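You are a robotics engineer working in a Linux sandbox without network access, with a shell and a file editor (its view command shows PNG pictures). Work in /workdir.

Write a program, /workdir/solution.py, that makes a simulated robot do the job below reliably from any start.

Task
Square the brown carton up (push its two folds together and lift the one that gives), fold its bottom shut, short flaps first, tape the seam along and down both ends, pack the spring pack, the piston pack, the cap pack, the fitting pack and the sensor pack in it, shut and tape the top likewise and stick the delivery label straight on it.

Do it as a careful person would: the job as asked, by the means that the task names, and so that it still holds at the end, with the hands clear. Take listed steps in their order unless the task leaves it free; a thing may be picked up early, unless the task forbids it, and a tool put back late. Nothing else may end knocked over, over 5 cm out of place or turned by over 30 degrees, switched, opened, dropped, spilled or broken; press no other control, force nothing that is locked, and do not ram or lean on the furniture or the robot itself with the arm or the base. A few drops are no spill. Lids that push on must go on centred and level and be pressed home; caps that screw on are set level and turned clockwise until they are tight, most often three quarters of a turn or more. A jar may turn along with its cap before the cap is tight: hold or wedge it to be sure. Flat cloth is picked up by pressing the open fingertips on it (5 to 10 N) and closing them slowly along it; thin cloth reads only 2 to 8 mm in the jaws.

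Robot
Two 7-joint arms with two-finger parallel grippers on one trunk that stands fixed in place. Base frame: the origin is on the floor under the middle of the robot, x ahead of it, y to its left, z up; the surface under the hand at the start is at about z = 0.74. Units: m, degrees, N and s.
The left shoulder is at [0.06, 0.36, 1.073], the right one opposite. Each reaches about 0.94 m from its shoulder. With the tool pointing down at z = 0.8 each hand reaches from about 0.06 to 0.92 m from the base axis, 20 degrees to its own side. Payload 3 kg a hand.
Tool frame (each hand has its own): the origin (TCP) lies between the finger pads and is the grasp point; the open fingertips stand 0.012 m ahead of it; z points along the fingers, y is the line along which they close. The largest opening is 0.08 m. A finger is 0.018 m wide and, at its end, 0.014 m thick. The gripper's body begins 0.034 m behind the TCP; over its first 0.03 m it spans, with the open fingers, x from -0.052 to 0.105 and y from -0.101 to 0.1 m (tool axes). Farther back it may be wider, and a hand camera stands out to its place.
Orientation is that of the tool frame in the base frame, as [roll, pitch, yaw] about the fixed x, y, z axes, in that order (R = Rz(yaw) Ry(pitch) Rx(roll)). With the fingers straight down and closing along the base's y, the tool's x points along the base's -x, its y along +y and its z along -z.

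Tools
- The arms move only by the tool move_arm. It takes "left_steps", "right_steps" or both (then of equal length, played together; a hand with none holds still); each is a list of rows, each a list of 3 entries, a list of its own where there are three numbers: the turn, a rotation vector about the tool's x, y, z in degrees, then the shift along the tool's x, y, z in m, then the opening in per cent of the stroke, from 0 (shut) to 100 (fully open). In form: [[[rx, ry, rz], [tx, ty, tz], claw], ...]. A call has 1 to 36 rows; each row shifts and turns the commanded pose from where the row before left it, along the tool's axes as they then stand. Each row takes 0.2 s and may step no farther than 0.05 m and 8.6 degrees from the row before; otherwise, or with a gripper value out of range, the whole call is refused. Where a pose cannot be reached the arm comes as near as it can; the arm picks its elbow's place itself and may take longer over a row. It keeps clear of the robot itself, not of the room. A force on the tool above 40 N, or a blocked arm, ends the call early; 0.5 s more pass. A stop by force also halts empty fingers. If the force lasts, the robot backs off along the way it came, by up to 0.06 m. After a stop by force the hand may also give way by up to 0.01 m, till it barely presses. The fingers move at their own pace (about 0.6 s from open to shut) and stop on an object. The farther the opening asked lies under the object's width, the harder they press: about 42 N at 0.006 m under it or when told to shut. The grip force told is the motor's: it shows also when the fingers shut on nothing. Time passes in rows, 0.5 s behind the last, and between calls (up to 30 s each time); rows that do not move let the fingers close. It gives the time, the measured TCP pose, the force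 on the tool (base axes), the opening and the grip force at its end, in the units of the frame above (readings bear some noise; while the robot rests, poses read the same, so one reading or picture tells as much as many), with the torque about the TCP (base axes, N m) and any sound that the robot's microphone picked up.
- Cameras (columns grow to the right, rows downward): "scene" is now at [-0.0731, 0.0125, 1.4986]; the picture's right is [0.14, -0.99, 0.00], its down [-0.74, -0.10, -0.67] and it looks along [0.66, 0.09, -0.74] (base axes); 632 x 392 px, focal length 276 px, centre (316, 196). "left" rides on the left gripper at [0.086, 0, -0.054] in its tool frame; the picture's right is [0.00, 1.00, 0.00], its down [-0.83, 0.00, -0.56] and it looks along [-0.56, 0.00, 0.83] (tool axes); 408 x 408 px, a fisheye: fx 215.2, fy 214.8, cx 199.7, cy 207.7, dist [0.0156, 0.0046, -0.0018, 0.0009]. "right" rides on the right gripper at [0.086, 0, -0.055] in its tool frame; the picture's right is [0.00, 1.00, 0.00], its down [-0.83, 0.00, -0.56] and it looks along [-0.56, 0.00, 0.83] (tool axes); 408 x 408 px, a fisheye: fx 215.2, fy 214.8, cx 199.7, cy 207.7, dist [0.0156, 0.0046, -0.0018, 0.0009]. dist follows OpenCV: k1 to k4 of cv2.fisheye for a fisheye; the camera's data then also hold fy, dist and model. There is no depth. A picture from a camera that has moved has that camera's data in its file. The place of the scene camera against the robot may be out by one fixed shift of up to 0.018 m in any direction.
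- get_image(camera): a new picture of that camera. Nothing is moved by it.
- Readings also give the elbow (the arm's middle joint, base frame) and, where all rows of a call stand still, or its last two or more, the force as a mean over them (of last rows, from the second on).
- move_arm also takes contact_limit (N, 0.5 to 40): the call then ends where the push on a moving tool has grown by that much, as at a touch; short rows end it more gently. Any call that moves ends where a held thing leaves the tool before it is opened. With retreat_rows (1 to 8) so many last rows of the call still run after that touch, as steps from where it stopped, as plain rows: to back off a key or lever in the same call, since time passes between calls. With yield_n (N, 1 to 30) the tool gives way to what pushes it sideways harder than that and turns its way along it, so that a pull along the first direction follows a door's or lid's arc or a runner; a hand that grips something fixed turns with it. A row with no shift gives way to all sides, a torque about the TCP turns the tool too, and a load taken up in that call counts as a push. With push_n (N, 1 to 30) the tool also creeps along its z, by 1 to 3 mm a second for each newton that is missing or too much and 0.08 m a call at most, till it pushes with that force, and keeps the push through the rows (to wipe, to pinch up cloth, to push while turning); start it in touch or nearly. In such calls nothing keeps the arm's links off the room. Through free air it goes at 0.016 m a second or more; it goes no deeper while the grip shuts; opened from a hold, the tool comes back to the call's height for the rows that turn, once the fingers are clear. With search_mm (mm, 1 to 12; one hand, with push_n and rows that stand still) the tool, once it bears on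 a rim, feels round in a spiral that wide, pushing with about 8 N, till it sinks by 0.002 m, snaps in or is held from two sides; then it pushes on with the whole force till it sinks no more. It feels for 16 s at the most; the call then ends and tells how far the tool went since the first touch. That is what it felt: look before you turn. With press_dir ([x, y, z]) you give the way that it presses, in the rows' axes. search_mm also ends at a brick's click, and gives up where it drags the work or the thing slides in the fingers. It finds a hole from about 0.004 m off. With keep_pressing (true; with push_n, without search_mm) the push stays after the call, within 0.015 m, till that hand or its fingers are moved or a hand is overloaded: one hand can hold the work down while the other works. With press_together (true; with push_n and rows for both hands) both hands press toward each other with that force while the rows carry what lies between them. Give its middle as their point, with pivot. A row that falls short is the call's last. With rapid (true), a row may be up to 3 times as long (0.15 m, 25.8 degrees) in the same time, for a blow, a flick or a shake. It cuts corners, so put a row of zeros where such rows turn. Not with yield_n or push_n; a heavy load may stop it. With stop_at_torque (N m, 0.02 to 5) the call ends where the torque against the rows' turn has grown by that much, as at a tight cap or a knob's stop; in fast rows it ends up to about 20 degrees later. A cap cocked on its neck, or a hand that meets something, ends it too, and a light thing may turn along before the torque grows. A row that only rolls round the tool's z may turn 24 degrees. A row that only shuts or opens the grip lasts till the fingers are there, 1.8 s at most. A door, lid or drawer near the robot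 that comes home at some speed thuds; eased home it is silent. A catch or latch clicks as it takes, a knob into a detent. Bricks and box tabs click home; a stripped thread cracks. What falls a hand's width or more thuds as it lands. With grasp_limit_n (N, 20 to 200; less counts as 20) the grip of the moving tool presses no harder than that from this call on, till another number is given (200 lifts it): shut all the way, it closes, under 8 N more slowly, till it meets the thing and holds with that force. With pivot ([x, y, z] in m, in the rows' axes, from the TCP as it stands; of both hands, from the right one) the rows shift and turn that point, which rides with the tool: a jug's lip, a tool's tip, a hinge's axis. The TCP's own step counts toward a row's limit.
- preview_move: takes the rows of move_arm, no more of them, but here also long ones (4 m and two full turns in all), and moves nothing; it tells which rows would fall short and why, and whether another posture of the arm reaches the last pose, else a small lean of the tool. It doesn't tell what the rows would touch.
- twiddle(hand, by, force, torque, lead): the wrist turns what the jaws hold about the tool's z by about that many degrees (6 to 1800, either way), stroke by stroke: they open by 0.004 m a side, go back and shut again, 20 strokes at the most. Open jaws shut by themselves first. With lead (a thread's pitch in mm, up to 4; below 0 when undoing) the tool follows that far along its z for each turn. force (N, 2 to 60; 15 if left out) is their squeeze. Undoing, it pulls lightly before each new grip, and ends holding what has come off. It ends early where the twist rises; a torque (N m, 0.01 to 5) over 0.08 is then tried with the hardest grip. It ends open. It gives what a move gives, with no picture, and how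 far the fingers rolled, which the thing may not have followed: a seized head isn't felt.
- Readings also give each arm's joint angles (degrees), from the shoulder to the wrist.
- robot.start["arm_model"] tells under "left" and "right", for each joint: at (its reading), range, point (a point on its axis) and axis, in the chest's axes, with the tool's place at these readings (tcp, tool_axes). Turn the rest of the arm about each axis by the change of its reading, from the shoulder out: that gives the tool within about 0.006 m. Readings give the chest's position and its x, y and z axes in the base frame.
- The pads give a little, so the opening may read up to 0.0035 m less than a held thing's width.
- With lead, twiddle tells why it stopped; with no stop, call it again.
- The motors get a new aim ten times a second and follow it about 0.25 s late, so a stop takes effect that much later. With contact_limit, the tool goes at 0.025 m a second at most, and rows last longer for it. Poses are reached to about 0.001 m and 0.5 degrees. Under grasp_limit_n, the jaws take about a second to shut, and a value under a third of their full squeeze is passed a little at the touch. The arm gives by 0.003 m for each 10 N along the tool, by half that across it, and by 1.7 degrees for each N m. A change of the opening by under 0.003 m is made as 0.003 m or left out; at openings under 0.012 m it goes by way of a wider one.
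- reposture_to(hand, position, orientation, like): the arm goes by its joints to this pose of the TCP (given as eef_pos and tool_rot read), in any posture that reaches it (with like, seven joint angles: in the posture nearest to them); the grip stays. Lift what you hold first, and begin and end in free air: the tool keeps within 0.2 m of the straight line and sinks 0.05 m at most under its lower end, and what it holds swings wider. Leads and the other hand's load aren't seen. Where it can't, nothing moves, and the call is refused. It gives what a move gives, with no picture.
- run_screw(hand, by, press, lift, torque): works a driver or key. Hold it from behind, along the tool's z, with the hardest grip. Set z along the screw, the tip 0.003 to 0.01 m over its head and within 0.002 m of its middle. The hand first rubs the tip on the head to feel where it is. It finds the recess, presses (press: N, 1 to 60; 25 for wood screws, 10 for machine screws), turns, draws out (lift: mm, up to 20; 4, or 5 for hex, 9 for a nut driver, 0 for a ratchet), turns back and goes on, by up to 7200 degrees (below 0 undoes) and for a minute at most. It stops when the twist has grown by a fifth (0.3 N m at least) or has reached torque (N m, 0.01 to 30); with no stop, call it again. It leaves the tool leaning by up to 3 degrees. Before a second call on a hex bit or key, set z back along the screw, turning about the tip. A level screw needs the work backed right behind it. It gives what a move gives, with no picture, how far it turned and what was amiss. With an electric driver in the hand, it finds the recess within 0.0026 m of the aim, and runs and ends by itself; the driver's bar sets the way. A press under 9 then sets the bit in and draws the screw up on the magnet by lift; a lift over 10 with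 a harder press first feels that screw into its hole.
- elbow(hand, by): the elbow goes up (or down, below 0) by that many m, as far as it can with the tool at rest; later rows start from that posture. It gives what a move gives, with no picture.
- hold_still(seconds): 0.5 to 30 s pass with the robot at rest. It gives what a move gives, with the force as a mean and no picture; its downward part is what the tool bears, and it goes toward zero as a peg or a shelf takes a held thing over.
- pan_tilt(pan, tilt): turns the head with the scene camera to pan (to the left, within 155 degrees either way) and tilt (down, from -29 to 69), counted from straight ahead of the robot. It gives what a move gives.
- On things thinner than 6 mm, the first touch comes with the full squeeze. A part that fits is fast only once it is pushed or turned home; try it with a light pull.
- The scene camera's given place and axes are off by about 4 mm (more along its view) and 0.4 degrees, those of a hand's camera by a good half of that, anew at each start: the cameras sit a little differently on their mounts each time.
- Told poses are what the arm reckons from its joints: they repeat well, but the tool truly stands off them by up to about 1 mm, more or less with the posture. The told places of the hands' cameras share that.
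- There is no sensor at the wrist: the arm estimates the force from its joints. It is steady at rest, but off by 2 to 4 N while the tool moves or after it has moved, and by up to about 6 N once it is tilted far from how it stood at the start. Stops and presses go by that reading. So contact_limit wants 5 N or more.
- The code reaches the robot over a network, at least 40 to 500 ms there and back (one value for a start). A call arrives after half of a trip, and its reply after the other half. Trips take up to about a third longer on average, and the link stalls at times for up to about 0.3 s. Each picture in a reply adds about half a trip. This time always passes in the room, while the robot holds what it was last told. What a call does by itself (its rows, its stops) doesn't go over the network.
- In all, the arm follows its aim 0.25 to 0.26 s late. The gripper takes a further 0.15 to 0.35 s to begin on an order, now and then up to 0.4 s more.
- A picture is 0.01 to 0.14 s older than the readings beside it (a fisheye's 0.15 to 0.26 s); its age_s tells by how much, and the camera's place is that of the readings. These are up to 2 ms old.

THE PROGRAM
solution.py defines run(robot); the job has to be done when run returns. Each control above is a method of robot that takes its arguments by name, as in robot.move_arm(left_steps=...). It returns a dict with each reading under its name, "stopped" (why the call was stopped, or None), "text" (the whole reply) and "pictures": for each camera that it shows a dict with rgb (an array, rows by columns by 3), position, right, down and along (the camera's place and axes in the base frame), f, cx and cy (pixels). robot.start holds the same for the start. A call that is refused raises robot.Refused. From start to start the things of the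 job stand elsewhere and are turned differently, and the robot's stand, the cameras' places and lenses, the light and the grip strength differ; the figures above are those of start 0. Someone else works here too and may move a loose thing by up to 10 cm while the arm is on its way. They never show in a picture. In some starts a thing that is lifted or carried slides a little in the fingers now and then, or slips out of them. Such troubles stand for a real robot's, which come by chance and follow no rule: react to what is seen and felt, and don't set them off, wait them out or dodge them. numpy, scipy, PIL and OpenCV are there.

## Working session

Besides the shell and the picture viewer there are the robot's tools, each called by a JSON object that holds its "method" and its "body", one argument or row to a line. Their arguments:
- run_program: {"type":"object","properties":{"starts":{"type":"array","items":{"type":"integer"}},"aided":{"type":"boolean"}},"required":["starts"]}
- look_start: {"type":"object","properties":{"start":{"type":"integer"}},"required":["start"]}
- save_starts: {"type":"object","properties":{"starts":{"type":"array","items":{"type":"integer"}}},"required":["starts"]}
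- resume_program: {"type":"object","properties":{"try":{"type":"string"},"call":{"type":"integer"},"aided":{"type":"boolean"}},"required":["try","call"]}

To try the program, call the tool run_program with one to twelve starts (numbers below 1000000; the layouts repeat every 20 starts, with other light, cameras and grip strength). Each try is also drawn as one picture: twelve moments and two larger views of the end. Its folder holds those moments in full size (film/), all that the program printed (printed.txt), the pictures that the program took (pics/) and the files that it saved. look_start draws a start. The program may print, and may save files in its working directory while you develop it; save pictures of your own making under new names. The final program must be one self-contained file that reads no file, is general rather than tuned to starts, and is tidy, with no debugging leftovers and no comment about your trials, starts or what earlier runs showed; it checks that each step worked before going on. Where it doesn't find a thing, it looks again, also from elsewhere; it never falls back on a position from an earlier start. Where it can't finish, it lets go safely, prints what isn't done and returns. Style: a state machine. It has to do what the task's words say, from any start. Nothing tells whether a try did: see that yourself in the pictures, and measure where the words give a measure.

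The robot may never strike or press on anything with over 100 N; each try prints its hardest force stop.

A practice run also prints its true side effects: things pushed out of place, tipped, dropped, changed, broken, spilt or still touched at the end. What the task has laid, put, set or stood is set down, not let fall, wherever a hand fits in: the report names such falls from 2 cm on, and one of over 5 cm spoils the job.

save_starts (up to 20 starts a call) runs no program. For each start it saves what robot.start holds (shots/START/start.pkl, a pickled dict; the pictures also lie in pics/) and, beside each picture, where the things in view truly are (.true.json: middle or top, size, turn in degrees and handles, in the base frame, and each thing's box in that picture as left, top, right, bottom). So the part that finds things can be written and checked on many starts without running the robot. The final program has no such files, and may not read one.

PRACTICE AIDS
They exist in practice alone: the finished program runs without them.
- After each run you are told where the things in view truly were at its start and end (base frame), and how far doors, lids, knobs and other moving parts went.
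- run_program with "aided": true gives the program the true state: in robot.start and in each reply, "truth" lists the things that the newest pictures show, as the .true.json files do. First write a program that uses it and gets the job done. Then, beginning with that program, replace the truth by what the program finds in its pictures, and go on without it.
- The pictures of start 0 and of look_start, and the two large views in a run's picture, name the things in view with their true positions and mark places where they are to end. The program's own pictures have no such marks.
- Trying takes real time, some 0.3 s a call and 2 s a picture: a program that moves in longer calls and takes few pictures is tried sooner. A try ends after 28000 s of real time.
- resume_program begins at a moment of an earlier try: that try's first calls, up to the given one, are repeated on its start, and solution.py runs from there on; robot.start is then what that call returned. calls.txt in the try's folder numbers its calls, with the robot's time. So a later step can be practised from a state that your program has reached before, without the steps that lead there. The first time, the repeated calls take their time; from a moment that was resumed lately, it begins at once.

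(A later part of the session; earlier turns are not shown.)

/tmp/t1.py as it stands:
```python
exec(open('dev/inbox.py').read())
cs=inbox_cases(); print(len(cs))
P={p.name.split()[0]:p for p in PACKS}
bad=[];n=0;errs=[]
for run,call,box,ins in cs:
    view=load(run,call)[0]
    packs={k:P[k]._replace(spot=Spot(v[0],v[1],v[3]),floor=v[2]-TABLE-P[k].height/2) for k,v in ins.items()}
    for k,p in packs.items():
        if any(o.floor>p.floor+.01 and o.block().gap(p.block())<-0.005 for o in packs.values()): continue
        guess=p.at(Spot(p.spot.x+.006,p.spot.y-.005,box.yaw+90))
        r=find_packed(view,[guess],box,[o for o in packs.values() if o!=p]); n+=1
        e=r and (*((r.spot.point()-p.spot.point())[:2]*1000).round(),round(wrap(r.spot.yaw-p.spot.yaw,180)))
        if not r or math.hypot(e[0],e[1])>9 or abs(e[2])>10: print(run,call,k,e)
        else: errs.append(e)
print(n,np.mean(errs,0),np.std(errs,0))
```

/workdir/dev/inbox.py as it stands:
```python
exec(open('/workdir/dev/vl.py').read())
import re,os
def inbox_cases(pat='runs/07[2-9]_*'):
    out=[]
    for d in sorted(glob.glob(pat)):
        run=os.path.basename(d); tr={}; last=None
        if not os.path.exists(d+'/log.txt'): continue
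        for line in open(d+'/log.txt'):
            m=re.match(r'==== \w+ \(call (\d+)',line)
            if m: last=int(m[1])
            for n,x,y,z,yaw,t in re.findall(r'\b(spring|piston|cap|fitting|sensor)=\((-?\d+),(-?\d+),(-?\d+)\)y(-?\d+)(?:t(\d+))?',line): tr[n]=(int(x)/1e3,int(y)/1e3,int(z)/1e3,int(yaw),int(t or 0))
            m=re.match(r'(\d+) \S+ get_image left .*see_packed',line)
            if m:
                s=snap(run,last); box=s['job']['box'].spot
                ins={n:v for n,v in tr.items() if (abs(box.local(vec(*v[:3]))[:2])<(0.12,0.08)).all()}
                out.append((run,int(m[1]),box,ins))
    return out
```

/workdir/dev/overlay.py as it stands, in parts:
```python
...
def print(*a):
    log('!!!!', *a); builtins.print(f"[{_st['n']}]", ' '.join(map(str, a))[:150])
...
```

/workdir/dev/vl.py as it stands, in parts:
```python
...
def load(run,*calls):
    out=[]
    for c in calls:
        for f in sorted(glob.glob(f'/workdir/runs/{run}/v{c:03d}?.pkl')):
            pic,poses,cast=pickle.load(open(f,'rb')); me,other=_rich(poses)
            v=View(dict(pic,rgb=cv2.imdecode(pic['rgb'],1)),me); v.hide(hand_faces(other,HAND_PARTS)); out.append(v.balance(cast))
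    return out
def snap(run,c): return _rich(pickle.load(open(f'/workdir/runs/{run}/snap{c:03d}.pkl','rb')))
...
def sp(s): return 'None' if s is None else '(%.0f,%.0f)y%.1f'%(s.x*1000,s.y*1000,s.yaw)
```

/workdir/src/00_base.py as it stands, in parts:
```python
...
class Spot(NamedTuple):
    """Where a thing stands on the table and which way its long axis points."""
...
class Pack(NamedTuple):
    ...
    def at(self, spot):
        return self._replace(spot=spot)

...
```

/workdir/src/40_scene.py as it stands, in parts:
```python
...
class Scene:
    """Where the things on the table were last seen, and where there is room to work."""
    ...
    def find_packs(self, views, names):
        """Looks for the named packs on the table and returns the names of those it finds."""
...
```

```bash
cd /workdir && cat src/40_scene.py | sed -n 1,393p
```

```text
# ---------------------------------------------------------------- planning

SHOULDER = {hand: vec(0.06, 0.36 * SIDE[hand], 1.073) for hand in HANDS}
WRIST, WRIST_OFFSET = 0.207, 0.088      # the wrist lies so far behind the TCP and off the tool's axis
ARM_REACH = 0.71                        # from the shoulder to the wrist
# The first packs' ways in the box, as (along, floor): each pushes those before it on to make room for the fingers.
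PUSHES = (((-0.031, 0.02), (-0.042, 0.007)),
          ((0.014, 0.027), (-0.012, 0.027), (0.012, 0.027), (0.012, 0.007), (-0.029, 0.007)),
          ((0.015, 0.013), (0.0, 0.013), (0.016, 0.013), (0.016, 0.0035)))


@functools.lru_cache
def hand_points(opening):
    """Points along the edges of all parts of a hand, in the tool's axes."""
    faces = hand_faces(Pose(vec(0, 0, 0), np.eye(3)), list(HAND_PARTS) + finger_parts(opening)).reshape(-1, 6, 4, 3)
    edges = [np.linspace(a, b, 2 + int(np.linalg.norm(b - a) / 0.02))
             for face in faces[:, :4].reshape(-1, 4, 3) for a, b in zip(face, np.roll(face, 1, 0))]
    return np.unique(np.vstack(edges).round(4), axis=0)


def clearance(points, blocks):
    return min((block.clearance(points) for block in blocks), default=1.0)


def hand_clearance(pose, blocks):
    opening = OPEN if pose.opening is None else round(pose.opening, 3)
    return clearance(hand_points(opening) @ pose.axes.T + pose.at, blocks)


def stretch_margin(hand, pose):
    """How far the wrist stays inside the arm's reach."""
    x, y, z = (pose.backed(WRIST).at - SHOULDER[hand]) @ pose.axes
    return ARM_REACH - math.hypot(math.hypot(x, y) - WRIST_OFFSET, z)


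def within_reach(hand, pose):
    return pose.shifted(min(0, stretch_margin(hand, pose) - 0.015) * X)


def reach_margin(hand, pose):
    """Likewise, but none if the wrist would have to turn too far."""
    wrist = pose.backed(WRIST).at - SHOULDER[hand]
    twist = swing_twist(hand, pose.axes)[3] - math.degrees(math.atan2(wrist[1], wrist[0]))
    return stretch_margin(hand, pose) if abs(twist - TWIST_MIDDLE[hand]) < 155 else -1.0


def safest(options, margins, cost, enough):
    """Of the options whose margins all suffice the cheapest, else the one that lacks least."""
    best, best_margin = None, -math.inf
    for option in sorted(options, key=cost):
        margin = enough
        for value in margins(option):
            margin = min(margin, value)
            if margin <= best_margin:
                break
        else:
            best, best_margin = option, margin
            if margin >= enough:
                break
    return best, best_margin


def spots(xs, ys, yaws):
    return [Spot(*values) for values in itertools.product(xs, ys, yaws)]


def spots_between(first, last, count):
    return [Spot(*values) for values in np.linspace(first, last, count + 1)[1:]]


def intrudes(pack, zones):
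    return any(zone.gap(pack.block()) < 0 for zone in zones)


def grasp_margins(pose, blocks):
    yield reach_margin("left", pose)
    yield hand_clearance(pose, blocks)


def grasps(pack, blocks, for_packing):
    """The ways in which the left hand can take a pack, as (turn, tilt), the best first."""
    turns = (0, 180) if for_packing or pack.length > 0.065 else (0, 90, 180, 270)
    tilts = (PACKING_TILT,) if for_packing else (0, PACKING_TILT, 40, -20)
    costs = {}
    for turned, tilt in itertools.product(turns, tilts):
        pose = pack_grasp(pack, turned, tilt)
        margin = min(grasp_margins(pose, blocks))
        if margin > 0.003:
            twist = swing_twist("left", pose.axes)[3]
            costs[turned, tilt] = max(0.0, 0.008 - margin), abs(tilt - 10) + 30 * (turned % 180 > 0) + abs(twist) / 10
    return sorted(costs, key=costs.get)


def packing_way(box, pack, packed):
    """Where a held pack goes among the packed ones, as (along, left, floor) in turn; or None.

    The hand only fits in near the middle, so the first three packs push each other
    toward the near end, and the last two go on top of them.
    """
    def room(station):
        lying = landed(box, pack, *station)
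        yield WALL - 2 * CARD - lying.top
        yield hand_clearance(packing_pose(box, pack, *station).opened(pack.width + 0.009), [other.block() for other in packed])
        yield min((other.block().gap(lying.block()) for other in packed if other.top > lying.floor + 0.004), default=1.0)

    def margins(station):
        yield from room(station)
        if station[2] > 2 * CARD:
            middle = landed(box, pack, *station).spot.point()[None]
            yield max(-other.block().clearance(middle) - 0.012 for other in packed if other.top == station[2])

    def cost(station):
        lying = landed(box, pack, *station)
        return lying.floor + min((other.spot.distance(lying.spot) for other in packed if other.top == lying.floor), default=0.0)
    if len(packed) < len(PUSHES):
        way = [(along, -0.012, floor) for along, floor in PUSHES[len(packed)]]
        if min(room(way[0])) > -0.006:
            return way
    floors = [2 * CARD] + [other.top for other in packed]
    options = itertools.product(np.arange(-0.042, 0.016, 0.003), (-0.012, -0.02, -0.03, -0.004), floors)
    station, margin = safest(options, margins, cost, -0.003)
    return [station] if margin > -0.006 else None


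def regrasp(box, packed):
    """If the last pack blocks the middle of the box too early, the pose to take it again; else None."""
    *others, pack = packed
    along, left, _ = box.local(pack.spot.point())
    if len(packed) >= len(PUSHES) or along < -0.028:
        return None
    reached, skew = np.clip(along, -0.015, 0.016), wrap(pack.spot.yaw - box.yaw - 90, 180)
    opening = pack.width * cos(skew) + 0.02 * abs(sin(skew)) + 2 * abs(along - reached) + 0.01
    pose = packing_pose(box, pack, reached, np.clip(left, -0.03, -0.004), pack.floor - 0.005).opened(opening)
    fits = opening <= OPEN and abs(skew) < 35 and hand_clearance(pose, [other.block() for other in others]) > -0.006
    return pose if fits else None


class Scene:
    """Where the things on the table were last seen, and where there is room to work."""

    def __init__(self):
        self.area = self.leaflet = self.label = None
        self.gun = None                                     # where it belongs
        self.packs = {pack.name: pack for pack in PACKS}    # those not yet packed, in their order
        self.upset = set()                                  # those that may lie on another face
        self.carton = None                                  # its spot and its faces
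        self.opening = self.work = self.taping = None       # where the carton is to be for each task

    def survey(self, views):
        """Finds all things and plans the work; True if they are all there."""
        area = table_area(views)
        self.leaflet, flat = find_leaflet(views, area), find_flat(views)
        if not self.leaflet or not flat:
            return False
        along, left, _ = np.moveaxis(self.leaflet.local(ground(0)), -1, 0)
        self.area = area * ((along < 0) | (abs(left) > 0.7 * LEAFLET_WIDTH))
        self.carton = flat, flat_block(flat).faces()
        self.gun = find_gun(views, self.gun)[0]
        self.label = find_label(views, self.area, self.label)
        if not self.gun or not self.label:
            return False
        self.opening, self.work, self.taping = self.opening_spot(), self.work_spot(), self.taping_spot()
        self.find_packs(views, self.packs)
        return True

    def masked(self, views, pack):
        """The views without all that might be taken for the pack."""
        solids = [block.faces() for block in self.fixtures()]
        if bounds(*self.carton).height[1] > 2 * FLAT[2]:
            solids.append(self.carton[1])
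        if pack.colour == WHITE:
            solids += [other.block().faces() for other in self.packs.values() if other.spot and other.name != pack.name]
        views = [copy.copy(view) for view in views]
        for view in views:
            view.hide(np.vstack(solids))
            view.confine(ground(0)[self.area > 0])
        return views

    def pack_area(self):
        return cv2.erode(self.area, np.ones((5, 5))) * (np.hypot(GROUND_X[:, None], GROUND_Y) < 1.0)

    def find_packs(self, views, names):
        """Looks for the named packs on the table and returns the names of those it finds."""
        found = []
        for name in sorted(names, key=lambda n: self.packs[n].colour == WHITE):
            pack = self.packs[name]
            pack = find_pack(self.masked(views, pack), pack.ways_to_lie() if name in self.upset else [pack], self.pack_area())
            if pack and self.table_margin(pack.spot.point()[None]) > 0:
                self.packs[name] = pack
                found.append(name)
        return found

    def close_looks(self, views, pack):
        """Poses from which the left hand has a close look at the places where the pack may be."""
        patches = layers(self.masked(views, pack), lambda view: view.pack(pack.colour, growth=FAINT_GROWTH))
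        for x, y in pack_places(patches, pack, self.pack_area()):
            poses = [within_reach("left", Pose(vec(x, y, TABLE + height), DOWN, OPEN)) for height in (0.16, 0.2, 0.25, 0.32)]
            yield safest(poses, lambda pose: [hand_clearance(pose, self.obstacles())], lambda pose: pose.at[2], 0.03)[0]

    def table_margin(self, points):
        """How far the points stay inside the table's usable part."""
        return read_plan(cv2.distanceTransform(self.area.astype(np.uint8), cv2.DIST_L2, 3) * CELL, points).min()

    def feeder_blocks(self):
        return [feeder_block(self.label), label_block(self.label, FEEDER[2])]

    def fixtures(self):
        """What has to stay in its place."""
        return self.feeder_blocks() + list(gun_blocks(self.gun)) + leaflet_blocks(self.leaflet)

    def clutter(self):
        """What might be taken for card."""
        return [pack.block() for pack in self.packs.values() if pack.spot and pack.colour[0] > 0] + list(gun_blocks(self.gun))

    def obstacles(self, but=None):
        if not self.work:
            return []
        packs = [pack.block() for pack in self.packs.values() if pack.spot and pack.name != but]
        return packs + [bounds(*self.carton)] + self.fixtures()

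    def opening_spot(self):
        """Where the flat carton has room to be opened."""
        fixtures, now = self.fixtures(), self.carton[0]

        def margins(flat):
            wall = wall_spot(flat)
            yield self.table_margin(wall.point()[None]) - 0.07
            yield reach_margin("left", fold_stop(wall, 2))
            for pose in (fold_nest(wall, 10, -0.015, 0.006), fold_stop(wall, 88, 0.01), fold_push(wall, 2, -0.008)):
                yield hand_clearance(pose, fixtures) + 0.004
            yield min(flat_block(flat).gap(block) for block in fixtures)
            yield clearance(edge_points(lying_faces(wall, 122)).reshape(-1, 3), fixtures)
        options = spots(np.arange(0.56, 0.72, 0.01), np.arange(-0.36, -0.04, 0.005), (0, -8, 8))
        return safest(options, margins, lambda s: abs(s.x - 0.59) + abs(s.y - now.y) + 0.003 * abs(s.yaw), 0.015)[0]

    def work_spot(self):
        """Where the standing carton is folded, turned over and packed."""
        fixtures = self.fixtures()

        def margins(box):
            yield self.table_margin(box.point()[None]) - 0.085
            yield stretch_margin("left", packing_pose(box, PACKS[0], -0.042, -0.015, 0.007)) - 0.02
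            for side in (1, -1):
                for pose in (squeeze_pose(box.point(0.045, 0, 0.092), box, side, 0, 0.015),
                             squeeze_pose(box.point(-0.045, 0, 0.165), box, side, -180, 0.015),
                             squeeze_pose(box.point(0.05, 0, 0.168), box, side, -90, 0.015),
                             long_flap_pose(box, True, side, -42, 0.02), short_flap_pose(box, True, side, 0)):
                    yield hand_clearance(pose, fixtures) + 0.005
            yield clearance(Standing(box, True, left=-45, right=-45).faces().reshape(-1, 3), fixtures) - 0.02
        options = spots(np.arange(0.55, 0.67, 0.01), np.arange(-0.3, -0.04, 0.01), (0,))
        return safest(options, margins, lambda s: s.distance(Spot(0.58, -0.18, 0)), 0.01)[0]

    def taping_spot(self):
        """Where the gun gets at both ends; the nearer the robot, the more the box has to turn."""
        fixtures = self.fixtures()

        def margins(box):
            yield self.table_margin(box.point(-0.078)[None]) - 0.01
            yield clearance(Standing(box, True, 90, 90, 90, 90, 90).faces().reshape(-1, 3), fixtures) - 0.03
            far = roller_pose(box, True, 0.145, -0.055, 8)
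            yield stretch_margin("right", far)
            yield hand_clearance(far, leaflet_blocks(self.leaflet)) + 0.005
            yield clearance(box.point(0.245, 0, 0.145)[None], fixtures) + 0.005
        options = [Spot(x, y, np.interp(x, [0.53, 0.65], [28, 16]))
                   for x in np.arange(0.53, 0.66, 0.01) for y in np.arange(-0.26, -0.1, 0.01)]
        return safest(options, margins, lambda s: s.distance(Spot(0.6, -0.2, 0)), 0.015)[0]

    def work_zones(self):
        """The room that the carton and the hands at work on it will take up, the open box's last."""
        way = [flat_block(spot) for spot in spots_between(self.carton[0], self.opening, 3)]
        return way + [Block(self.opening, (-0.135, 0.135), (-0.25, 0.255), (0, 0.001)),
                      Block(self.taping, (-0.17, 0.19), span(0.23), (0, 0.001)),
                      Block(self.work, (-0.17, 0.19), span(0.28), (0, 0.2))]

    def packable(self, pack, box_zone, moved=None):
        """Whether the pack can be taken when its turn comes, maybe with another one moved."""
        packs = {**self.packs, **({moved.name: moved} if moved else {})}
        later = list(packs.values())[list(packs).index(pack.name) + 1:]
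        return bool(grasps(pack, [other.block() for other in later] + [box_zone] + self.fixtures(), True))

    def in_the_way(self, pack, zones):
        return intrudes(pack, zones) or not self.packable(pack, zones[-1])

    def staging(self, pack, zones, picky):
        """A grasp, and the pack at a free place outside the zones; or None.

        If picky, the place leaves the hand room to pack this pack and the others.
        """
        now, blocks = pack.spot, self.obstacles(pack.name)
        ways = grasps(pack, blocks, False)
        ready = [other for other in self.packs.values() if other != pack and not self.in_the_way(other, zones)]

        def setting_down(moved):
            return safest(ways, lambda way: grasp_margins(pack_grasp(moved, *way), blocks), ways.index, 0.008)

        def margins(moved):
            block = moved.block()
            yield min(zone.gap(block) for zone in zones[-4:])
            yield min(other.gap(block) for other in blocks + zones[:-4]) - 0.015
            yield self.table_margin(block.rim()) - 0.01
            for other in ([moved] + ready) * picky:
                yield 1.0 if self.packable(other, zones[-1], moved) else -1.0
            yield setting_down(moved)[1]
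        if not ways:
            return None
        places = [s for s in spots(np.arange(0.38, 0.86, 0.02), np.arange(-0.05, 0.5, 0.02), (0,))
                  if clearance(s.point()[None], zones + blocks) > 0.03 and self.table_margin(s.point()[None]) > 0.035]
        options = [pack.at(s._replace(yaw=now.yaw + turned)) for s in places for turned in range(-180, 180, 30)]
        moved, margin = safest(options, margins, lambda p: p.spot.distance(now) + abs(p.spot.yaw - now.yaw) / 1500, 0.008)
        return (setting_down(moved)[0], moved) if margin > 0.003 else None

    def drag(self, pack):
        """The hand, the pose and the shift that draw a hemmed-in pack into the open, or None."""
        blocks = self.obstacles(pack.name)

        def has_room(shift):
            block, halfway = pack.shifted(shift).block(), pack.shifted(shift / 2).block()
            return (self.table_margin(block.rim()) > 0.01 and min(other.gap(block) for other in blocks) > -0.003
                    and min(other.gap(halfway) for other in blocks if other.height[0] < 0.05) > -0.008)

        def margins(option):
            hand, pose, shift = option
            for share in (0, 1, 0.5):
                yield reach_margin(hand, pose.shifted(share * shift)) + 0.004
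                yield hand_clearance(pose.shifted(share * shift), blocks)
        costs = {}
        for shift in (length * heading(way) for length in (0.035, 0.06, 0.09, 0.12) for way in range(60, 301, 20)):
            if has_room(shift):
                freed = grasps(pack.shifted(shift), blocks, False)
                if freed or shift[0] < -0.03:
                    costs[tuple(shift)] = shift[0] + 1.2 * np.linalg.norm(shift) + (not freed)
        touches = [(hand, drag_pose(pack, *angles)) for hand in HANDS
                   for angles in itertools.product(range(0, 360, 20), (90, -90), (10, 17))]
        options = [(hand, pose, vec(*shift)) for hand, pose in touches
                   if min(margins((hand, pose, vec(0, 0, 0)))) > 0.002 for shift in costs]
        option, margin = safest(options, margins, lambda o: costs[tuple(o[2])], 0.008)
        return option if margin > 0.002 else None

    def gun_in_place(self, gun, side, edgewise):
        return side > 0 and not edgewise and gun.distance(self.gun) < 0.03 and abs(wrap(gun.yaw - self.gun.yaw)) < 15

    def gun_margins(self, pose):
        """How well the right hand gets to a pose at the gun, between the wall and the other things."""
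        edge = GROUND_Y[self.area.any(0)].min()
        wall = Block(Spot(0.5, edge, 0), span(2), (-1, -0.01), (0, 1))
        yield reach_margin("right", pose)
        yield reach_margin("right", pose.at_height(1.07))
        yield hand_clearance(pose, [wall, bounds(*self.carton)] + leaflet_blocks(self.leaflet))

    def gun_end(self, gun, side):
        """Which way the camera points to take the gun by its end, and the margin for that."""
        return safest((-1, 1), lambda toward: self.gun_margins(gun_end_grasp(gun, side, toward)), lambda t: 0, 0.02)

    def gun_drag(self, gun, side):
        """The pose on the middle of the gun's roll, and the shifts that draw it into the open."""
        def margins(shift):
            yield self.table_margin(gun.point(0.02)[None] + shift) - 0.05
            yield self.gun_end(gun.shifted(shift), side)[1]
        shifts = [self.gun.point() + vec(x, y, 0) - gun.point() for x in (-0.08, -0.04, 0, 0.04) for y in (-0.12, -0.06, 0, 0.06)]
        shift = safest(shifts, margins, np.linalg.norm, 0.04)[0]
        return self.gun_stroke(gun.point(0.037, 0.01 * side, 0.056), shift), [shift]

    def gun_tipping(self, gun, side):
        """The pose on top of the roll of a gun that stands on its edge, and the shifts that tip it onto its plate."""
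        top = edgewise_gun_faces(gun, side)[..., 2].max() - TABLE + 0.001
        lever = top * Z - 0.014 * side * gun.left
        shifts = [turn(gun.along, -side * angle) @ lever - lever for angle in sweep(0, 42, 5)]
        return self.gun_stroke(gun.point(0.033, 0.02 * side, top), shifts[-1]), shifts

    def gun_stroke(self, tips, shift):
        """A pose with the shut fingertips at that place, from which the hand can make the shift."""
        poses = [Pose(tips, aim(-Z, heading(azimuth)), 0.0).backed(TIP) for azimuth in range(0, 360, 30)]
        pose, margin = safest(poses, lambda p: (*self.gun_margins(p), *self.gun_margins(p.shifted(shift))),
                              lambda p: p.axes[0, 0], 0.02)
        if margin < 0:
            raise Trouble("the hand cannot get at the tape gun")
        return pose

    def route(self, hand, start, goal, load=0.0):
        """Up, across over all that stands on the table, and down; a load hangs so far below.

        Low down near its shoulder a hand is in line with its forearm, so it rises to turn there.
        """
        blocks = self.obstacles()
        near = min(np.linalg.norm((pose.at - SHOULDER[hand])[:2]) for pose in (start, goal)) < 0.46
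        lowest = 0.98 if near and deviation(start, goal)[1] > 30 else min(start.at[2], goal.at[2], 1.16)
        for height in np.arange(lowest, 1.17, 0.02):
            way = [pose.at_height(max(height, pose.at[2])) for pose in (start, goal)]
            poses = between(hand, *way, 16)
            below = np.array([p.at + 0.05 * heading(a) - load * Z for p in poses for a in range(0, 360, 45)])
            if min(hand_clearance(p, blocks) for p in poses) > 0.015 and (not load or clearance(below, blocks) > 0.01):
                break
        return way + [goal]
```

```bash
cd /workdir && cat > /tmp/t2b.py <<'E'
exec(open('dev/vl.py').read())
for run,c,sn,name,spot in (('078_start67',286,283,'piston pack',None),('078_start81',77,67,'sensor pack',Spot(.751,-.041,91))):
    d=snap(run,sn); sc=Scene(); vars(sc).update(d['scene'])
    if spot: sc.packs[name]=sc.packs[name].at(spot)
    print(sp(sc.packs[name].spot))
    print(sc.find_packs(load(run,c),[name]), sc.packs[name].spot and sp(sc.packs[name].spot), sc.packs[name][1:4])
E
python3 /tmp/t2b.py; timeout 250 python3 /tmp/t1.py | tail -15; cat dev/overlay.py
```

```text
(401,262)y132.0
['piston pack'] (405,264)y132.5 (0.07, 0.05, 0.03)
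(751,-41)y91.0
['sensor pack'] (750,-40)y91.3 (0.05, 0.04, 0.036)
154
074_start49 291 spring None
074_start49 306 spring None
353 [-0.373 -1.678  0.456] [2.099 1.623 1.204]


# ======================================================= development overlay
import base64, builtins, pickle, sys, time, traceback
np.set_printoptions(linewidth=250, suppress=True, precision=4)
_log = open('log.txt', 'w', buffering=1)
_st = dict(n=0, t0=time.time(), job=None, tr={})
def log(*a): builtins.print(*a, file=_log)
def print(*a):
    log('!!!!', *a); builtins.print(f"[{_st['n']}]", ' '.join(map(str, a))[:150])
def _plain(o):
    if isinstance(o, tuple) and hasattr(o, '_fields'): return ('@', type(o).__name__, [_plain(x) for x in o])
    if isinstance(o, (tuple, list)): return type(o)(_plain(x) for x in o)
    if type(o) is dict: return {k: _plain(v) for k, v in o.items()}
    return o
def _rich(o):
    if isinstance(o, tuple) and len(o) == 3 and isinstance(o[0], str) and o[0] == '@': return globals()[o[1]](*[_rich(x) for x in o[2]])
    if isinstance(o, (tuple, list)): return type(o)(_rich(x) for x in o)
    if type(o) is dict: return {k: _rich(v) for k, v in o.items()}
    return o
def _f(v, k=1, d=0): return '(' + ','.join('%.*f' % (d, x * k) for x in v) + ')'
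def _truth(r):
    out = []
    for t in r.get('truth') or []:
        n = t['name'].replace('brown carton', 'C').replace(' flap', '').replace(' pack', '').replace('bottom', 'B').replace('top', 'T').replace(' ', '_')
        if 'now' in t: v, s = vec(t['now']) / 1.5, '%.0f' % t['now']
        else: v, s = vec(*[x * 700 for x in t.get('centre', (0, 0, 0))], t.get('yaw') or 0, t.get('tilt') or 0), _f(t.get('centre', ()), 1000) + 'y%.0f' % (t.get('yaw') or 0) + ('t%.0f' % t['tilt'] if t.get('tilt') else '')
        if n not in _st['tr'] or abs(v - _st['tr'][n]).max() > 1:
            _st['tr'][n] = v; out.append(n + '=' + s)
    return ' '.join(out)
_KNOWN = None
class Proxy:
    def __init__(s, robot): s._r = robot; s.start = robot.start; s.Refused = robot.Refused
    def __getattr__(s, name):
        def call(**kw):
            fr = [f for f in traceback.extract_stack() if f.name not in ('call', '<lambda>', '<genexpr>', 'move', 'play', 'lead', 'lead_both', 'run', '_run', 'state', 'wrapped') and 'solution' in f.filename]
            where = '>'.join(f.name for f in fr[1:]) + ':%d' % fr[0].lineno if fr else ''
            _st['n'] += 1
            try: r = getattr(s._r, name)(**kw)
            except s.Refused as e: log(_st['n'], name, where, 'REFUSED', e); raise
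            line = '%d %.0fs %s %s' % (_st['n'], r.get('time_s', -1), '' if name == 'move_arm' else name + ' ' + kw.get('camera', ''), where)
            job = _st['job']
            for h in HANDS:
                if h + '_steps' in kw or kw.get('hand') == h:
                    p = Pose(vec(*r[h + '_eef_pos']), Rotation.from_euler('xyz', r[h + '_tool_rot'], degrees=True).as_matrix())
                    d = deviation(job.arms.aims[h], p); q = vec(*r[h + '_joint angles'])
                    m = np.minimum(q - vec(-164, -99, -164, 6, -164, -33, -209), vec(164, 99, 164, 174, 164, 179, 119) - q)
                    line += ' %s%s' % (h[0].upper(), _f(p.at, 1000))
                    if np.linalg.norm(r[h + '_ft_force']) > 3.5: line += 'F' + _f(r[h + '_ft_force'])
                    if d[0] > .002 or d[1] > 1.5: line += ' miss%.0f/%.0f' % (d[0] * 1000, d[1])
                    if r[h + '_gripper_force'] > 5: line += ' o%.1f/%.0fN' % (r[h + '_opening'] * 1000, r[h + '_gripper_force'])
                    if m.min() < 6 or d[0] > .012: line += ' q' + _f(q)
            if r.get('stopped'): line += ' STOP ' + r['stopped'][:110]
            extra = {k: v for k, v in r.items() if k not in s.start and k not in ('truth', 'pictures') and not any(w in k for w in ('mean', 'allow a turn', 'taken', 'stops so far', 'stopped in'))}
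            if extra: line += ' ' + str(extra)[:220]
            log(line, _truth(r))
            return r
        return call
def _draw(tag, views, faces):
    ims = []
    for view in views[-4:]:
        im = cv2.resize(np.clip(view.picture['rgb'] * 1.25 * (0.6 + 0.4 * view.free[..., None]), 0, 255).astype(np.uint8), None, fx=1.5, fy=1.5, interpolation=cv2.INTER_CUBIC)
        for f in faces:
            for o in view.project(np.concatenate([f[:, :, None], edge_points(f, 6)], 2)).reshape(len(f), -1, 2):
                cv2.polylines(im, [np.round((o * 1.5 + .25) * 16).astype(np.int32)], True, (0, 255, 255), 1, cv2.LINE_AA, 4)
        ims.append(im[:560])
    cv2.imwrite('f%03d_%s.jpg' % (_st['n'], tag), np.hstack(ims)[..., ::-1])
def _wrap(owner, name, after):
    get, put = (owner.get, owner.__setitem__) if isinstance(owner, dict) else (lambda n: getattr(owner, n), lambda n, v: setattr(owner, n, v))
    inner = get(name)
    def wrapped(*a, **k):
        r = inner(*a, **k); after(r, *a, **k); return r
    put(name, wrapped)
def _sp(s): return 'None' if s is None else '(%.0f,%.0f)y%.1f' % (s.x * 1000, s.y * 1000, s.yaw)
G = globals()
_wrap(G, 'find_carton', lambda r, views, faces, *a: (log('   SEE carton', _sp(r[0]), _f(r[1], 1, 1), 'q%.2f' % r[2]), _draw('carton', views, [faces(r[0], *r[1])])))
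_wrap(G, 'find_pack', lambda r, views, ways, *a: (log('   SEE', ways[0].name, _sp(r and r.spot), r and r.height), len(views) == 1 and _draw('pack_' + ways[0].name[:3], views, [r.block().faces()] if r else [])))
_wrap(G, 'find_gun', lambda r, views, *a: (log('   SEE gun', _sp(r[0]), r[1:]), _st['n'] > 20 and _draw('gun', views[-2:], [(edgewise_gun_faces if r[2] else gun_faces)(*r[:2])] if r[0] else [])))
_wrap(G, 'find_label', lambda r, views, *a: (log('   SEE label', _sp(r)), len(views) == 1 and _draw('label', views, [label_block(r, FEEDER[2]).faces()] if r else [])))
_wrap(G, 'find_label_on', lambda r, views, g, h: (log('   SEE stuck label', _sp(r), 'goal', _sp(g)), _draw('stuck', views, [label_block(r, h).faces()] if r else [])))
_wrap(G, 'tape_cover', lambda r, views, *a: (log('   SEE tape', _f(r, 1, 2)), _draw('tape', views, [])))
_wrap(Scene, 'survey', lambda r, s, views: (log('   SURVEY', r, _sp(s.leaflet), *[_sp(x) for x in (s.opening, s.work, s.taping)]), s.gun and s.label and _draw('survey', views, [p.block().faces() for p in s.packs.values() if p.spot] + [s.carton[1], gun_faces(s.gun), label_block(s.label, FEEDER[2]).faces()])))
def _keep(views, arms, *hands):
    for h, v in zip(hands, views):
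        pic = dict(v.picture, rgb=cv2.imencode('.png', v.picture['rgb'])[1])
        pickle.dump((pic, _plain([arms.pose(h), arms.pose(HANDS[1 - HANDS.index(h)])]), arms.casts[h]), open('v%03d%s.pkl' % (_st['n'], h[0]), 'wb'))
_wrap(Arms, 'look', _keep)
class Halt(BaseException): pass
def shot(name):
    r = _st['job'].arms.robot.get_image(camera='scene')
    cv2.imwrite('f%03d_%s.jpg' % (_st['n'], name), cv2.resize(r['pictures']['scene']['rgb'], None, fx=2, fy=2, interpolation=cv2.INTER_CUBIC)[..., ::-1])
def _state(name):
    inner = getattr(Job, name)
    def state(job):
        log('==== %s (call %d, real %.0f s)' % (name, _st['n'], time.time() - _st['t0']))
        if HALT and HALT(name, job): raise Halt
        d = dict(state=name, n=_st['n'], job={k: v for k, v in vars(job).items() if k not in ('arms', 'scene')}, scene=vars(job.scene),
                 arms={k: v for k, v in vars(job.arms).items() if k not in ('robot', 'reading')})
        pickle.dump(_plain(d), open('snap%03d.pkl' % _st['n'], 'wb'))
        try: return inner(job)
        except Trouble:
            shot('trouble'); _st['troubles'] = _st.get('troubles', 0) + 1
            if _st['troubles'] > MAX_TROUBLE: print('HALT', sys.exc_info()[1]); raise Halt
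            raise
    state.__name__ = name
    setattr(Job, name, state)
for _n in STATES: _state(_n)
def run(robot):
    job = _st['job'] = Job(Proxy(robot)); first = job.survey
    if RESUME:
        d = pickle.loads(base64.b64decode(RESUME)); d0 = d['job']['box']; d = _rich(d)
        vars(job).update(d['job']); vars(job.scene).update(d['scene']); vars(job.arms).update(d['arms'])
        job.packed = job.packed or []; job.box = job.box and len(d0[2]) == 6 and job.box._replace(far=job.box.near) or job.box
        if not isinstance(job.scene.leaflet, Spot): f = job.scene.leaflet; job.scene.leaflet = Spot(f[0], (f[1] + f[2]) / 2, 0)
        for h in HANDS: job.arms.resync(h)
        job.entries.clear(); first = getattr(job, FIRST or d['state']); _st['n'] = d['n']
    try: job.run(first)
    except Halt: print('halted')
    except Exception: print(traceback.format_exc()[-150:]); log(traceback.format_exc())
    print('real %.0f s' % (time.time() - _st['t0']))
```

```bash
cd /workdir && (timeout 900 python3 dev/mock.py 3 19 > /tmp/mock.txt 2>&1 &) ; ./lg 078_start62 478 520; ls runs/078_start62 | grep -i -E "label|stuck"; cat src/20_poses.py | sed -n '/^def label_spot/,$p'; grep -n "def label_jaw" -A14 src/20_poses.py
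```

```text
# /workdir/runs/078_start62
 SEE carton (581,-180)y0.3 (90.0,103.9,97.9,90.0,90.2) q0.87
479 992s go_both>travel:2274 L(700,197,963) R(501,-500,1099)
 SEE label (725,195)y0.1
482 997s go>travel:2274 L(654,196,827)
483 1000s take_label:2274 L(704,196,850) delivery_label=(744,196,826)y-90t6
484 1002s take_label:2274 L(690,195,838)F(3,2,4) miss3/1 o2.0/28N delivery_label=(749,196,824)y-90
485 1007s take_label:2274 L(584,195,944) o0.0/34N delivery_label=(622,195,888)y-90t59
486 1008s reposture_to ease>reposture:2275 L(584,195,944) o0.0/34N
487 1011s go>travel:2279 L(579,-216,952) o0.0/34N C=(581,-264,792)y179t90 cap=(600,-194,764)y89 sensor=(598,-193,803)y89 delivery_label=(617,-201,896)y-86t58
488 1015s :2280 L(546,-215,870) o0.0/27N STOP row 17 (left hand): the held thing left the tool C=(594,-265,792)y178t90 cap=(613,-196,764)y89 sensor=(610,-195,803)y89 delivery_label=(613,-204,845)y-86
!!!! Trouble in state label: row 17 (left hand): the held thing left the tool
490 1016s release:1633 L(530,-215,894) o0.0/27N R(501,-500,1099)
491 1020s go>travel:1633 L(500,260,1099)
492 1022s go>travel:1633 R(500,-500,1100)
493 1023s go>travel:1633 L(500,259,1100)
==== check_label (call 493, real 1902 s)
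494 1026s go_both>travel:2301 L(494,-77,1140) R(495,-284,1140)F(-0,-4,-1)
495 1030s reposture_to ease>reposture:2301 L(494,-77,1140)F(1,4,-1)
 SEE carton (596,-184)y-1.6 (89.3,109.8,91.3,90.0,90.2) q0.90
 SEE stuck label (613,-208)y3.8 goal (595,-220)y-1.6
501 1037s go_both>travel:2307 L(499,259,1101) R(644,-202,897)
502 1040s rub:2308 R(644,-202,880)
503 1044s rub:2308 R(605,-205,881)
504 1048s rub:2308 R(567,-207,881) miss2/0
==== check_label (call 504, real 1931 s)
505 1052s go_both>travel:2301 L(511,-78,1140) R(506,-284,1140)
 SEE carton (595,-183)y-1.7 (89.6,107.7,91.4,90.0,90.2) q0.89
 SEE stuck label (613,-208)y3.7 goal (594,-219)y-1.7
511 1056s release:1633 L(511,-77,1140) R(506,-284,1140)
512 1059s go>travel:1633 L(500,260,1100)
513 1061s go>travel:1633 R(499,-500,1100)
514 1063s go>travel:1633 L(500,260,1100)
!!!! The job is done.
!!!! real 1951 s
f481_label.jpg
f500_stuck.jpg
f510_stuck.jpg
def label_spot(box):
    """The label belongs lengthwise on one half of the top."""
    return box.shifted(-0.036 * box.left)


def label_jaw(label, height, forward, up, slope, opening):
    """The lower fingertip at a place counted from the label's first fold; the fingers slope down."""
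    axes = aim(leaning(label.along, 90 - slope), label.left)
    at = label.point(forward - LABEL_PANEL / 2, 0, height + up)
    return placing(vec(0, math.copysign(opening / 2, -axes[2, 1]), TIP), at, axes, opening)


def label_press(label, height, along, lean):
    """Two fingertips side by side on the label, the hand leaning toward its far right corner."""
    outward = heading(label.yaw - 30)
    return placing(vec(HALF_FINGER, 0, TIP), label.point(along, 0, height), aim(leaning(-outward, lean), outward), 0.012)
224:def label_jaw(label, height, forward, up, slope, opening):
225-    """The lower fingertip at a place counted from the label's first fold; the fingers slope down."""
226-    axes = aim(leaning(label.along, 90 - slope), label.left)
227-    at = label.point(forward - LABEL_PANEL / 2, 0, height + up)
228-    return placing(vec(0, math.copysign(opening / 2, -axes[2, 1]), TIP), at, axes, opening)
229-
230-
231-def label_press(label, height, along, lean):
232-    """Two fingertips side by side on the label, the hand leaning toward its far right corner."""
233-    outward = heading(label.yaw - 30)
234-    return placing(vec(HALF_FINGER, 0, TIP), label.point(along, 0, height), aim(leaning(-outward, lean), outward), 0.012)
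```

```bash
cd /workdir && cat src/30_arms.py; for r in runs/078_start* runs/075_start* runs/074_start*; do echo $r $(grep -E "take_label" $r/log.txt | grep -o -E "o[0-9.]+/[0-9]+N|delivery_label=[^ ]*" | tr '\n' ' '); done
```

```text
# ------------------------------------------------------------------ motion

TWIST_MIDDLE = {"left": -45, "right": 45}


def swing_twist(hand, axes):
    """Splits an orientation into the lean of the fingers and the wrist's turn within its range."""
    axis = np.cross(-Z, axes[:, 2])
    size = np.linalg.norm(axis)
    swing = axis / max(size, 1e-9) * math.degrees(math.atan2(size, -axes[2, 2]))
    camera = turn(swing, -1) @ axes[:, 0]
    twist = math.degrees(math.atan2(-camera[1], -camera[0]))
    return np.append(swing, TWIST_MIDDLE[hand] + wrap(twist - TWIST_MIDDLE[hand]))


def between(hand, first, last, count):
    """Even steps from one pose to another that never wind the wrist past its range."""
    places = np.linspace(first.at, last.at, count + 1)[1:]
    angles = np.linspace(swing_twist(hand, first.axes), swing_twist(hand, last.axes), count + 1)[1:]
    opening = first.opening if last.opening is None else last.opening
    return [Pose(at, turn(a[:3], 1) @ turn(Z, a[3]) @ DOWN, opening) for at, a in zip(places, angles)]


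def steps_needed(hand, first, last, step):
    change = swing_twist(hand, last.axes) - swing_twist(hand, first.axes)
    turning = np.linalg.norm(change[:3]) + abs(change[3])
    return max(1, math.ceil(np.linalg.norm(last.at - first.at) / step), math.ceil(turning / 8.4))


def row(first, last):
    """The row of move_arm that leads from one pose to the next."""
    return [Rotation.from_matrix(first.axes.T @ last.axes).as_rotvec(degrees=True).tolist(),
            ((last.at - first.at) @ first.axes).tolist(), float(np.clip(100 * last.opening / OPEN, 0, 100))]


def deviation(first, last):
    turned = Rotation.from_matrix(first.axes.T @ last.axes).magnitude()
    return np.linalg.norm(first.at - last.at), math.degrees(turned)


class Trouble(Exception):
    """A step did not go as it should."""


class Arms:
    """Leads the hands through poses and keeps track of where they were last told to be."""

    def __init__(self, robot):
        self.robot, self.reading = robot, robot.start
        self.aims = {hand: self.pose(hand) for hand in HANDS}
        self.easy_posture = {hand: self.reading[f"{hand}_joint angles"] for hand in HANDS}
        self.casts = {}
        self.lost_hold, self.short = False, []  # a load fell; the hands whose joints held them back
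        self.heard = ""                     # during the last move

    def pose(self, hand):
        axes = Rotation.from_euler("xyz", self.reading[f"{hand}_tool_rot"], degrees=True).as_matrix()
        return Pose(vec(*self.reading[f"{hand}_eef_pos"]), axes, self.reading[f"{hand}_opening"])

    def force(self, hand):
        return vec(*self.reading[f"{hand}_ft_force"])

    def opening(self, hand):
        return self.reading[f"{hand}_opening"]

    def resync(self, hand):
        self.aims[hand] = self.pose(hand).opened(self.aims[hand].opening)

    def move(self, ways, step=0.045, **options):
        """Plays equally long lists of poses, given by hand. True if a contact limit ended it."""
        hands, stations = list(ways), list(zip(*ways.values()))
        self.heard = ""
        while stations:
            steps = [tuple(self.aims[hand] for hand in hands)]
            for station in stations:
                legs = list(zip(hands, steps[-1], station))
                count = max(steps_needed(*leg, step * 1.01) for leg in legs)
                steps += zip(*(between(*leg, count) for leg in legs))
            if self.play(dict(zip(hands, zip(*steps[:37]))), options):
                return True
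            stations = steps[37:]
        return False

    def lead(self, hand, *poses, **options):
        return self.move({hand: poses}, **options)

    def lead_both(self, way, **options):
        """Plays the poses that a function gives for the left (1) and the right (-1) side."""
        return self.move({hand: way(SIDE[hand]) for hand in HANDS}, **options)

    def play(self, ways, options):
        rows = {f"{hand}_steps": [row(*leg) for leg in zip(way, way[1:])] for hand, way in ways.items()}
        self.aims.update({hand: way[-1] for hand, way in ways.items()})
        self.reading = self.robot.move_arm(**rows, **options)
        self.heard += self.reading.get("heard", "")
        stop = self.reading["stopped"]
        self.lost_hold = "left the tool" in (stop or "")
        self.short = [hand for hand in ways if any(f"{hand} hand out of reach" in key for key in self.reading)]
        misses = {hand: deviation(self.aims[hand], self.pose(hand)) for hand in HANDS}
        for hand, (shift, turned) in misses.items():
            if stop or hand in self.short or shift > 0.007 + 0.0004 * np.linalg.norm(self.force(hand)) or turned > 5:
                self.resync(hand)
        if stop and ("contact_limit" not in options or self.lost_hold):
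            raise Trouble(stop)
        if not stop and any(misses[hand][0] > 0.02 or misses[hand][1] > 8 for hand in ways):
            raise Trouble("a hand did not get to its pose")
        return bool(stop)

    def bear_down(self, hand, depth, give):
        """Lowers a hand by that depth, or till what it bears on makes the arm give by so much."""
        while True:
            lag = self.pose(hand).at[2] - self.aims[hand].at[2]
            step = min(depth, give - lag, 0.004)
            if step < 0.001:
                break
            self.lead(hand, *[self.aims[hand].shifted(-step * Z)] * 3)
            depth -= step
        if lag < 0.0015:
            raise Trouble("the hand found nothing to bear down on")

    def wait(self, seconds):
        self.reading = self.robot.hold_still(seconds=seconds)

    def jaws(self, hands, opening, force=200):
        """Opens or shuts the jaws and waits till they are there or hold something."""
        for _ in range(3):
            self.move({hand: [self.aims[hand].opened(opening)] * 3 for hand in hands}, grasp_limit_n=force)
            if all(abs(self.opening(hand) - opening) < 0.002 and opening > 0
                   or self.reading[f"{hand}_gripper_force"] > 12 for hand in hands):
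                return

    def grip(self, hands, size, tolerance, force=200):
        self.jaws(hands, 0.0, force)
        if any(abs(self.opening(hand) - size) > tolerance for hand in hands):
            raise Trouble("the jaws did not close on what they were to hold")

    def reposture(self, hand, like, height=0.0):
        """Moves the joints till they stand most like the given ones; False if only the elbow could be raised.

        The hand stays where it is, or rises if it is under the height.
        """
        x, y, z = self.reading[f"{hand}_eef_pos"]
        try:
            self.reading = self.robot.reposture_to(hand=hand, position=[x, y, max(z, height)],
                                                   orientation=self.reading[f"{hand}_tool_rot"], like=list(like))
            return True
        except self.robot.Refused:
            self.reading = self.robot.elbow(hand=hand, by=0.15)
            return False
        finally:
            self.resync(hand)

    def ease(self, hand):
        """Brings an arm whose joints have drifted back to a plain, elbow-up posture."""
        joints = self.reading[f"{hand}_joint angles"]
        if abs(joints[2]) > 50 or abs(joints[4]) > 100 or joints[5] < 5:
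            self.reposture(hand, self.easy_posture[hand])

    def swing_out(self):
        """Swings the right elbow out, so that the left hand has room under that forearm."""
        for _ in range(2):
            joints = self.reading["right_joint angles"]
            if self.reposture("right", (joints[0] + joints[2] - 60, 45, 65, joints[3], -35, joints[5], joints[6] + 20)):
                return
            self.reposture("right", self.easy_posture["right"], 1.12)

    def look(self, *hands):
        """A view from each of the hands, in which the other hand is masked as well."""
        self.move({hand: [self.aims[hand]] for hand in hands})
        views = []
        for hand in hands:
            self.resync(hand)
            view = View(self.robot.get_image(camera=hand)["pictures"][hand], self.pose(hand))
            view.hide(hand_faces(self.pose(HANDS[1 - HANDS.index(hand)]), HAND_PARTS))
            if hand not in self.casts:
                self.casts[hand] = view.table_cast()
            views.append(view.balance(self.casts[hand]))
        return views


runs/078_start101 delivery_label=(822,115,831)y-90 o0.4/22N o0.4/22N delivery_label=(699,115,903)y-90t59
runs/078_start60 delivery_label=(671,215,829)y-90 o0.5/17N delivery_label=(671,215,830)y-90t2 o0.3/17N delivery_label=(546,216,902)y-90t59
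runs/078_start62 delivery_label=(744,196,826)y-90t6 o2.0/28N delivery_label=(749,196,824)y-90 o0.0/34N delivery_label=(622,195,888)y-90t59
runs/078_start64 delivery_label=(810,299,830)y-105 o0.4/28N o0.4/29N delivery_label=(690,332,904)y-105t59
runs/078_start67
runs/078_start69 delivery_label=(870,70,829)y-83 o0.3/24N delivery_label=(748,55,903)y-83t59
runs/078_start76 delivery_label=(827,115,831)y-78 o0.5/6N o0.5/6N delivery_label=(706,89,906)y-78t59
runs/078_start78 delivery_label=(749,234,830)y-79 o0.5/15N o0.5/14N delivery_label=(627,211,904)y-80t59
runs/078_start79 delivery_label=(768,124,830)y-102 o0.5/24N delivery_label=(647,151,903)y-102t59
runs/078_start81 delivery_label=(821,115,830)y-90 o0.4/37N o0.4/36N delivery_label=(697,115,904)y-90t59
runs/078_start83 delivery_label=(823,165,831)y-90 o0.5/35N o0.5/35N delivery_label=(699,164,905)y-90t59
runs/078_start88 delivery_label=(776,58,830)y-74 o0.4/16N o0.4/16N delivery_label=(658,23,903)y-74t59
runs/075_start44 delivery_label=(810,299,829)y-105 o0.3/25N o0.3/25N delivery_label=(690,332,902)y-105t59
runs/075_start50 delivery_label=(698,254,831)y-78 delivery_label=(577,229,904)y-78t59
runs/075_start51 delivery_label=(778,35,830)y-90 o0.3/25N o0.3/25N delivery_label=(654,36,904)y-90t59
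runs/075_start53 delivery_label=(757,157,831)y-95 o0.4/20N o0.4/20N delivery_label=(632,167,904)y-95t60
runs/075_start55 delivery_label=(771,165,830)y-90 o0.5/23N o0.5/23N delivery_label=(647,165,904)y-90t59
runs/075_start56
runs/075_start57 delivery_label=(746,196,832)y-73 delivery_label=(744,195,830)y-73t1 delivery_label=(627,159,906)y-73t59
runs/075_start58
runs/075_start59
runs/075_start61
runs/075_start63
runs/075_start68
runs/074_start40 delivery_label=(671,215,830)y-90 o0.4/26N o0.4/25N delivery_label=(547,215,904)y-90t59
runs/074_start42 delivery_label=(734,196,829)y-90 o0.4/15N o0.4/16N delivery_label=(610,197,903)y-90t59
runs/074_start48
runs/074_start49 delivery_label=(873,70,832)y-83 o0.4/30N delivery_label=(872,70,830)y-83t1 o0.4/29N delivery_label=(749,56,906)y-84t60
runs/074_start54 delivery_label=(675,117,830)y-66t18 o0.4/21N delivery_label=(672,116,832)y-66t6 o0.4/21N delivery_label=(560,66,909)y-66t59
runs/074_start65 delivery_label=(678,148,830)y-98t17 o0.5/12N delivery_label=(676,148,831)y-98t2 o0.5/12N delivery_label=(554,164,905)y-98t60
runs/074_start66 delivery_label=(771,65,830)y-90 o0.3/31N o0.3/35N delivery_label=(647,66,904)y-90t59
runs/074_start72 delivery_label=(623,215,831)y-90t18 delivery_label=(622,216,832)y-90t7 delivery_label=(498,215,909)y-90t59
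```

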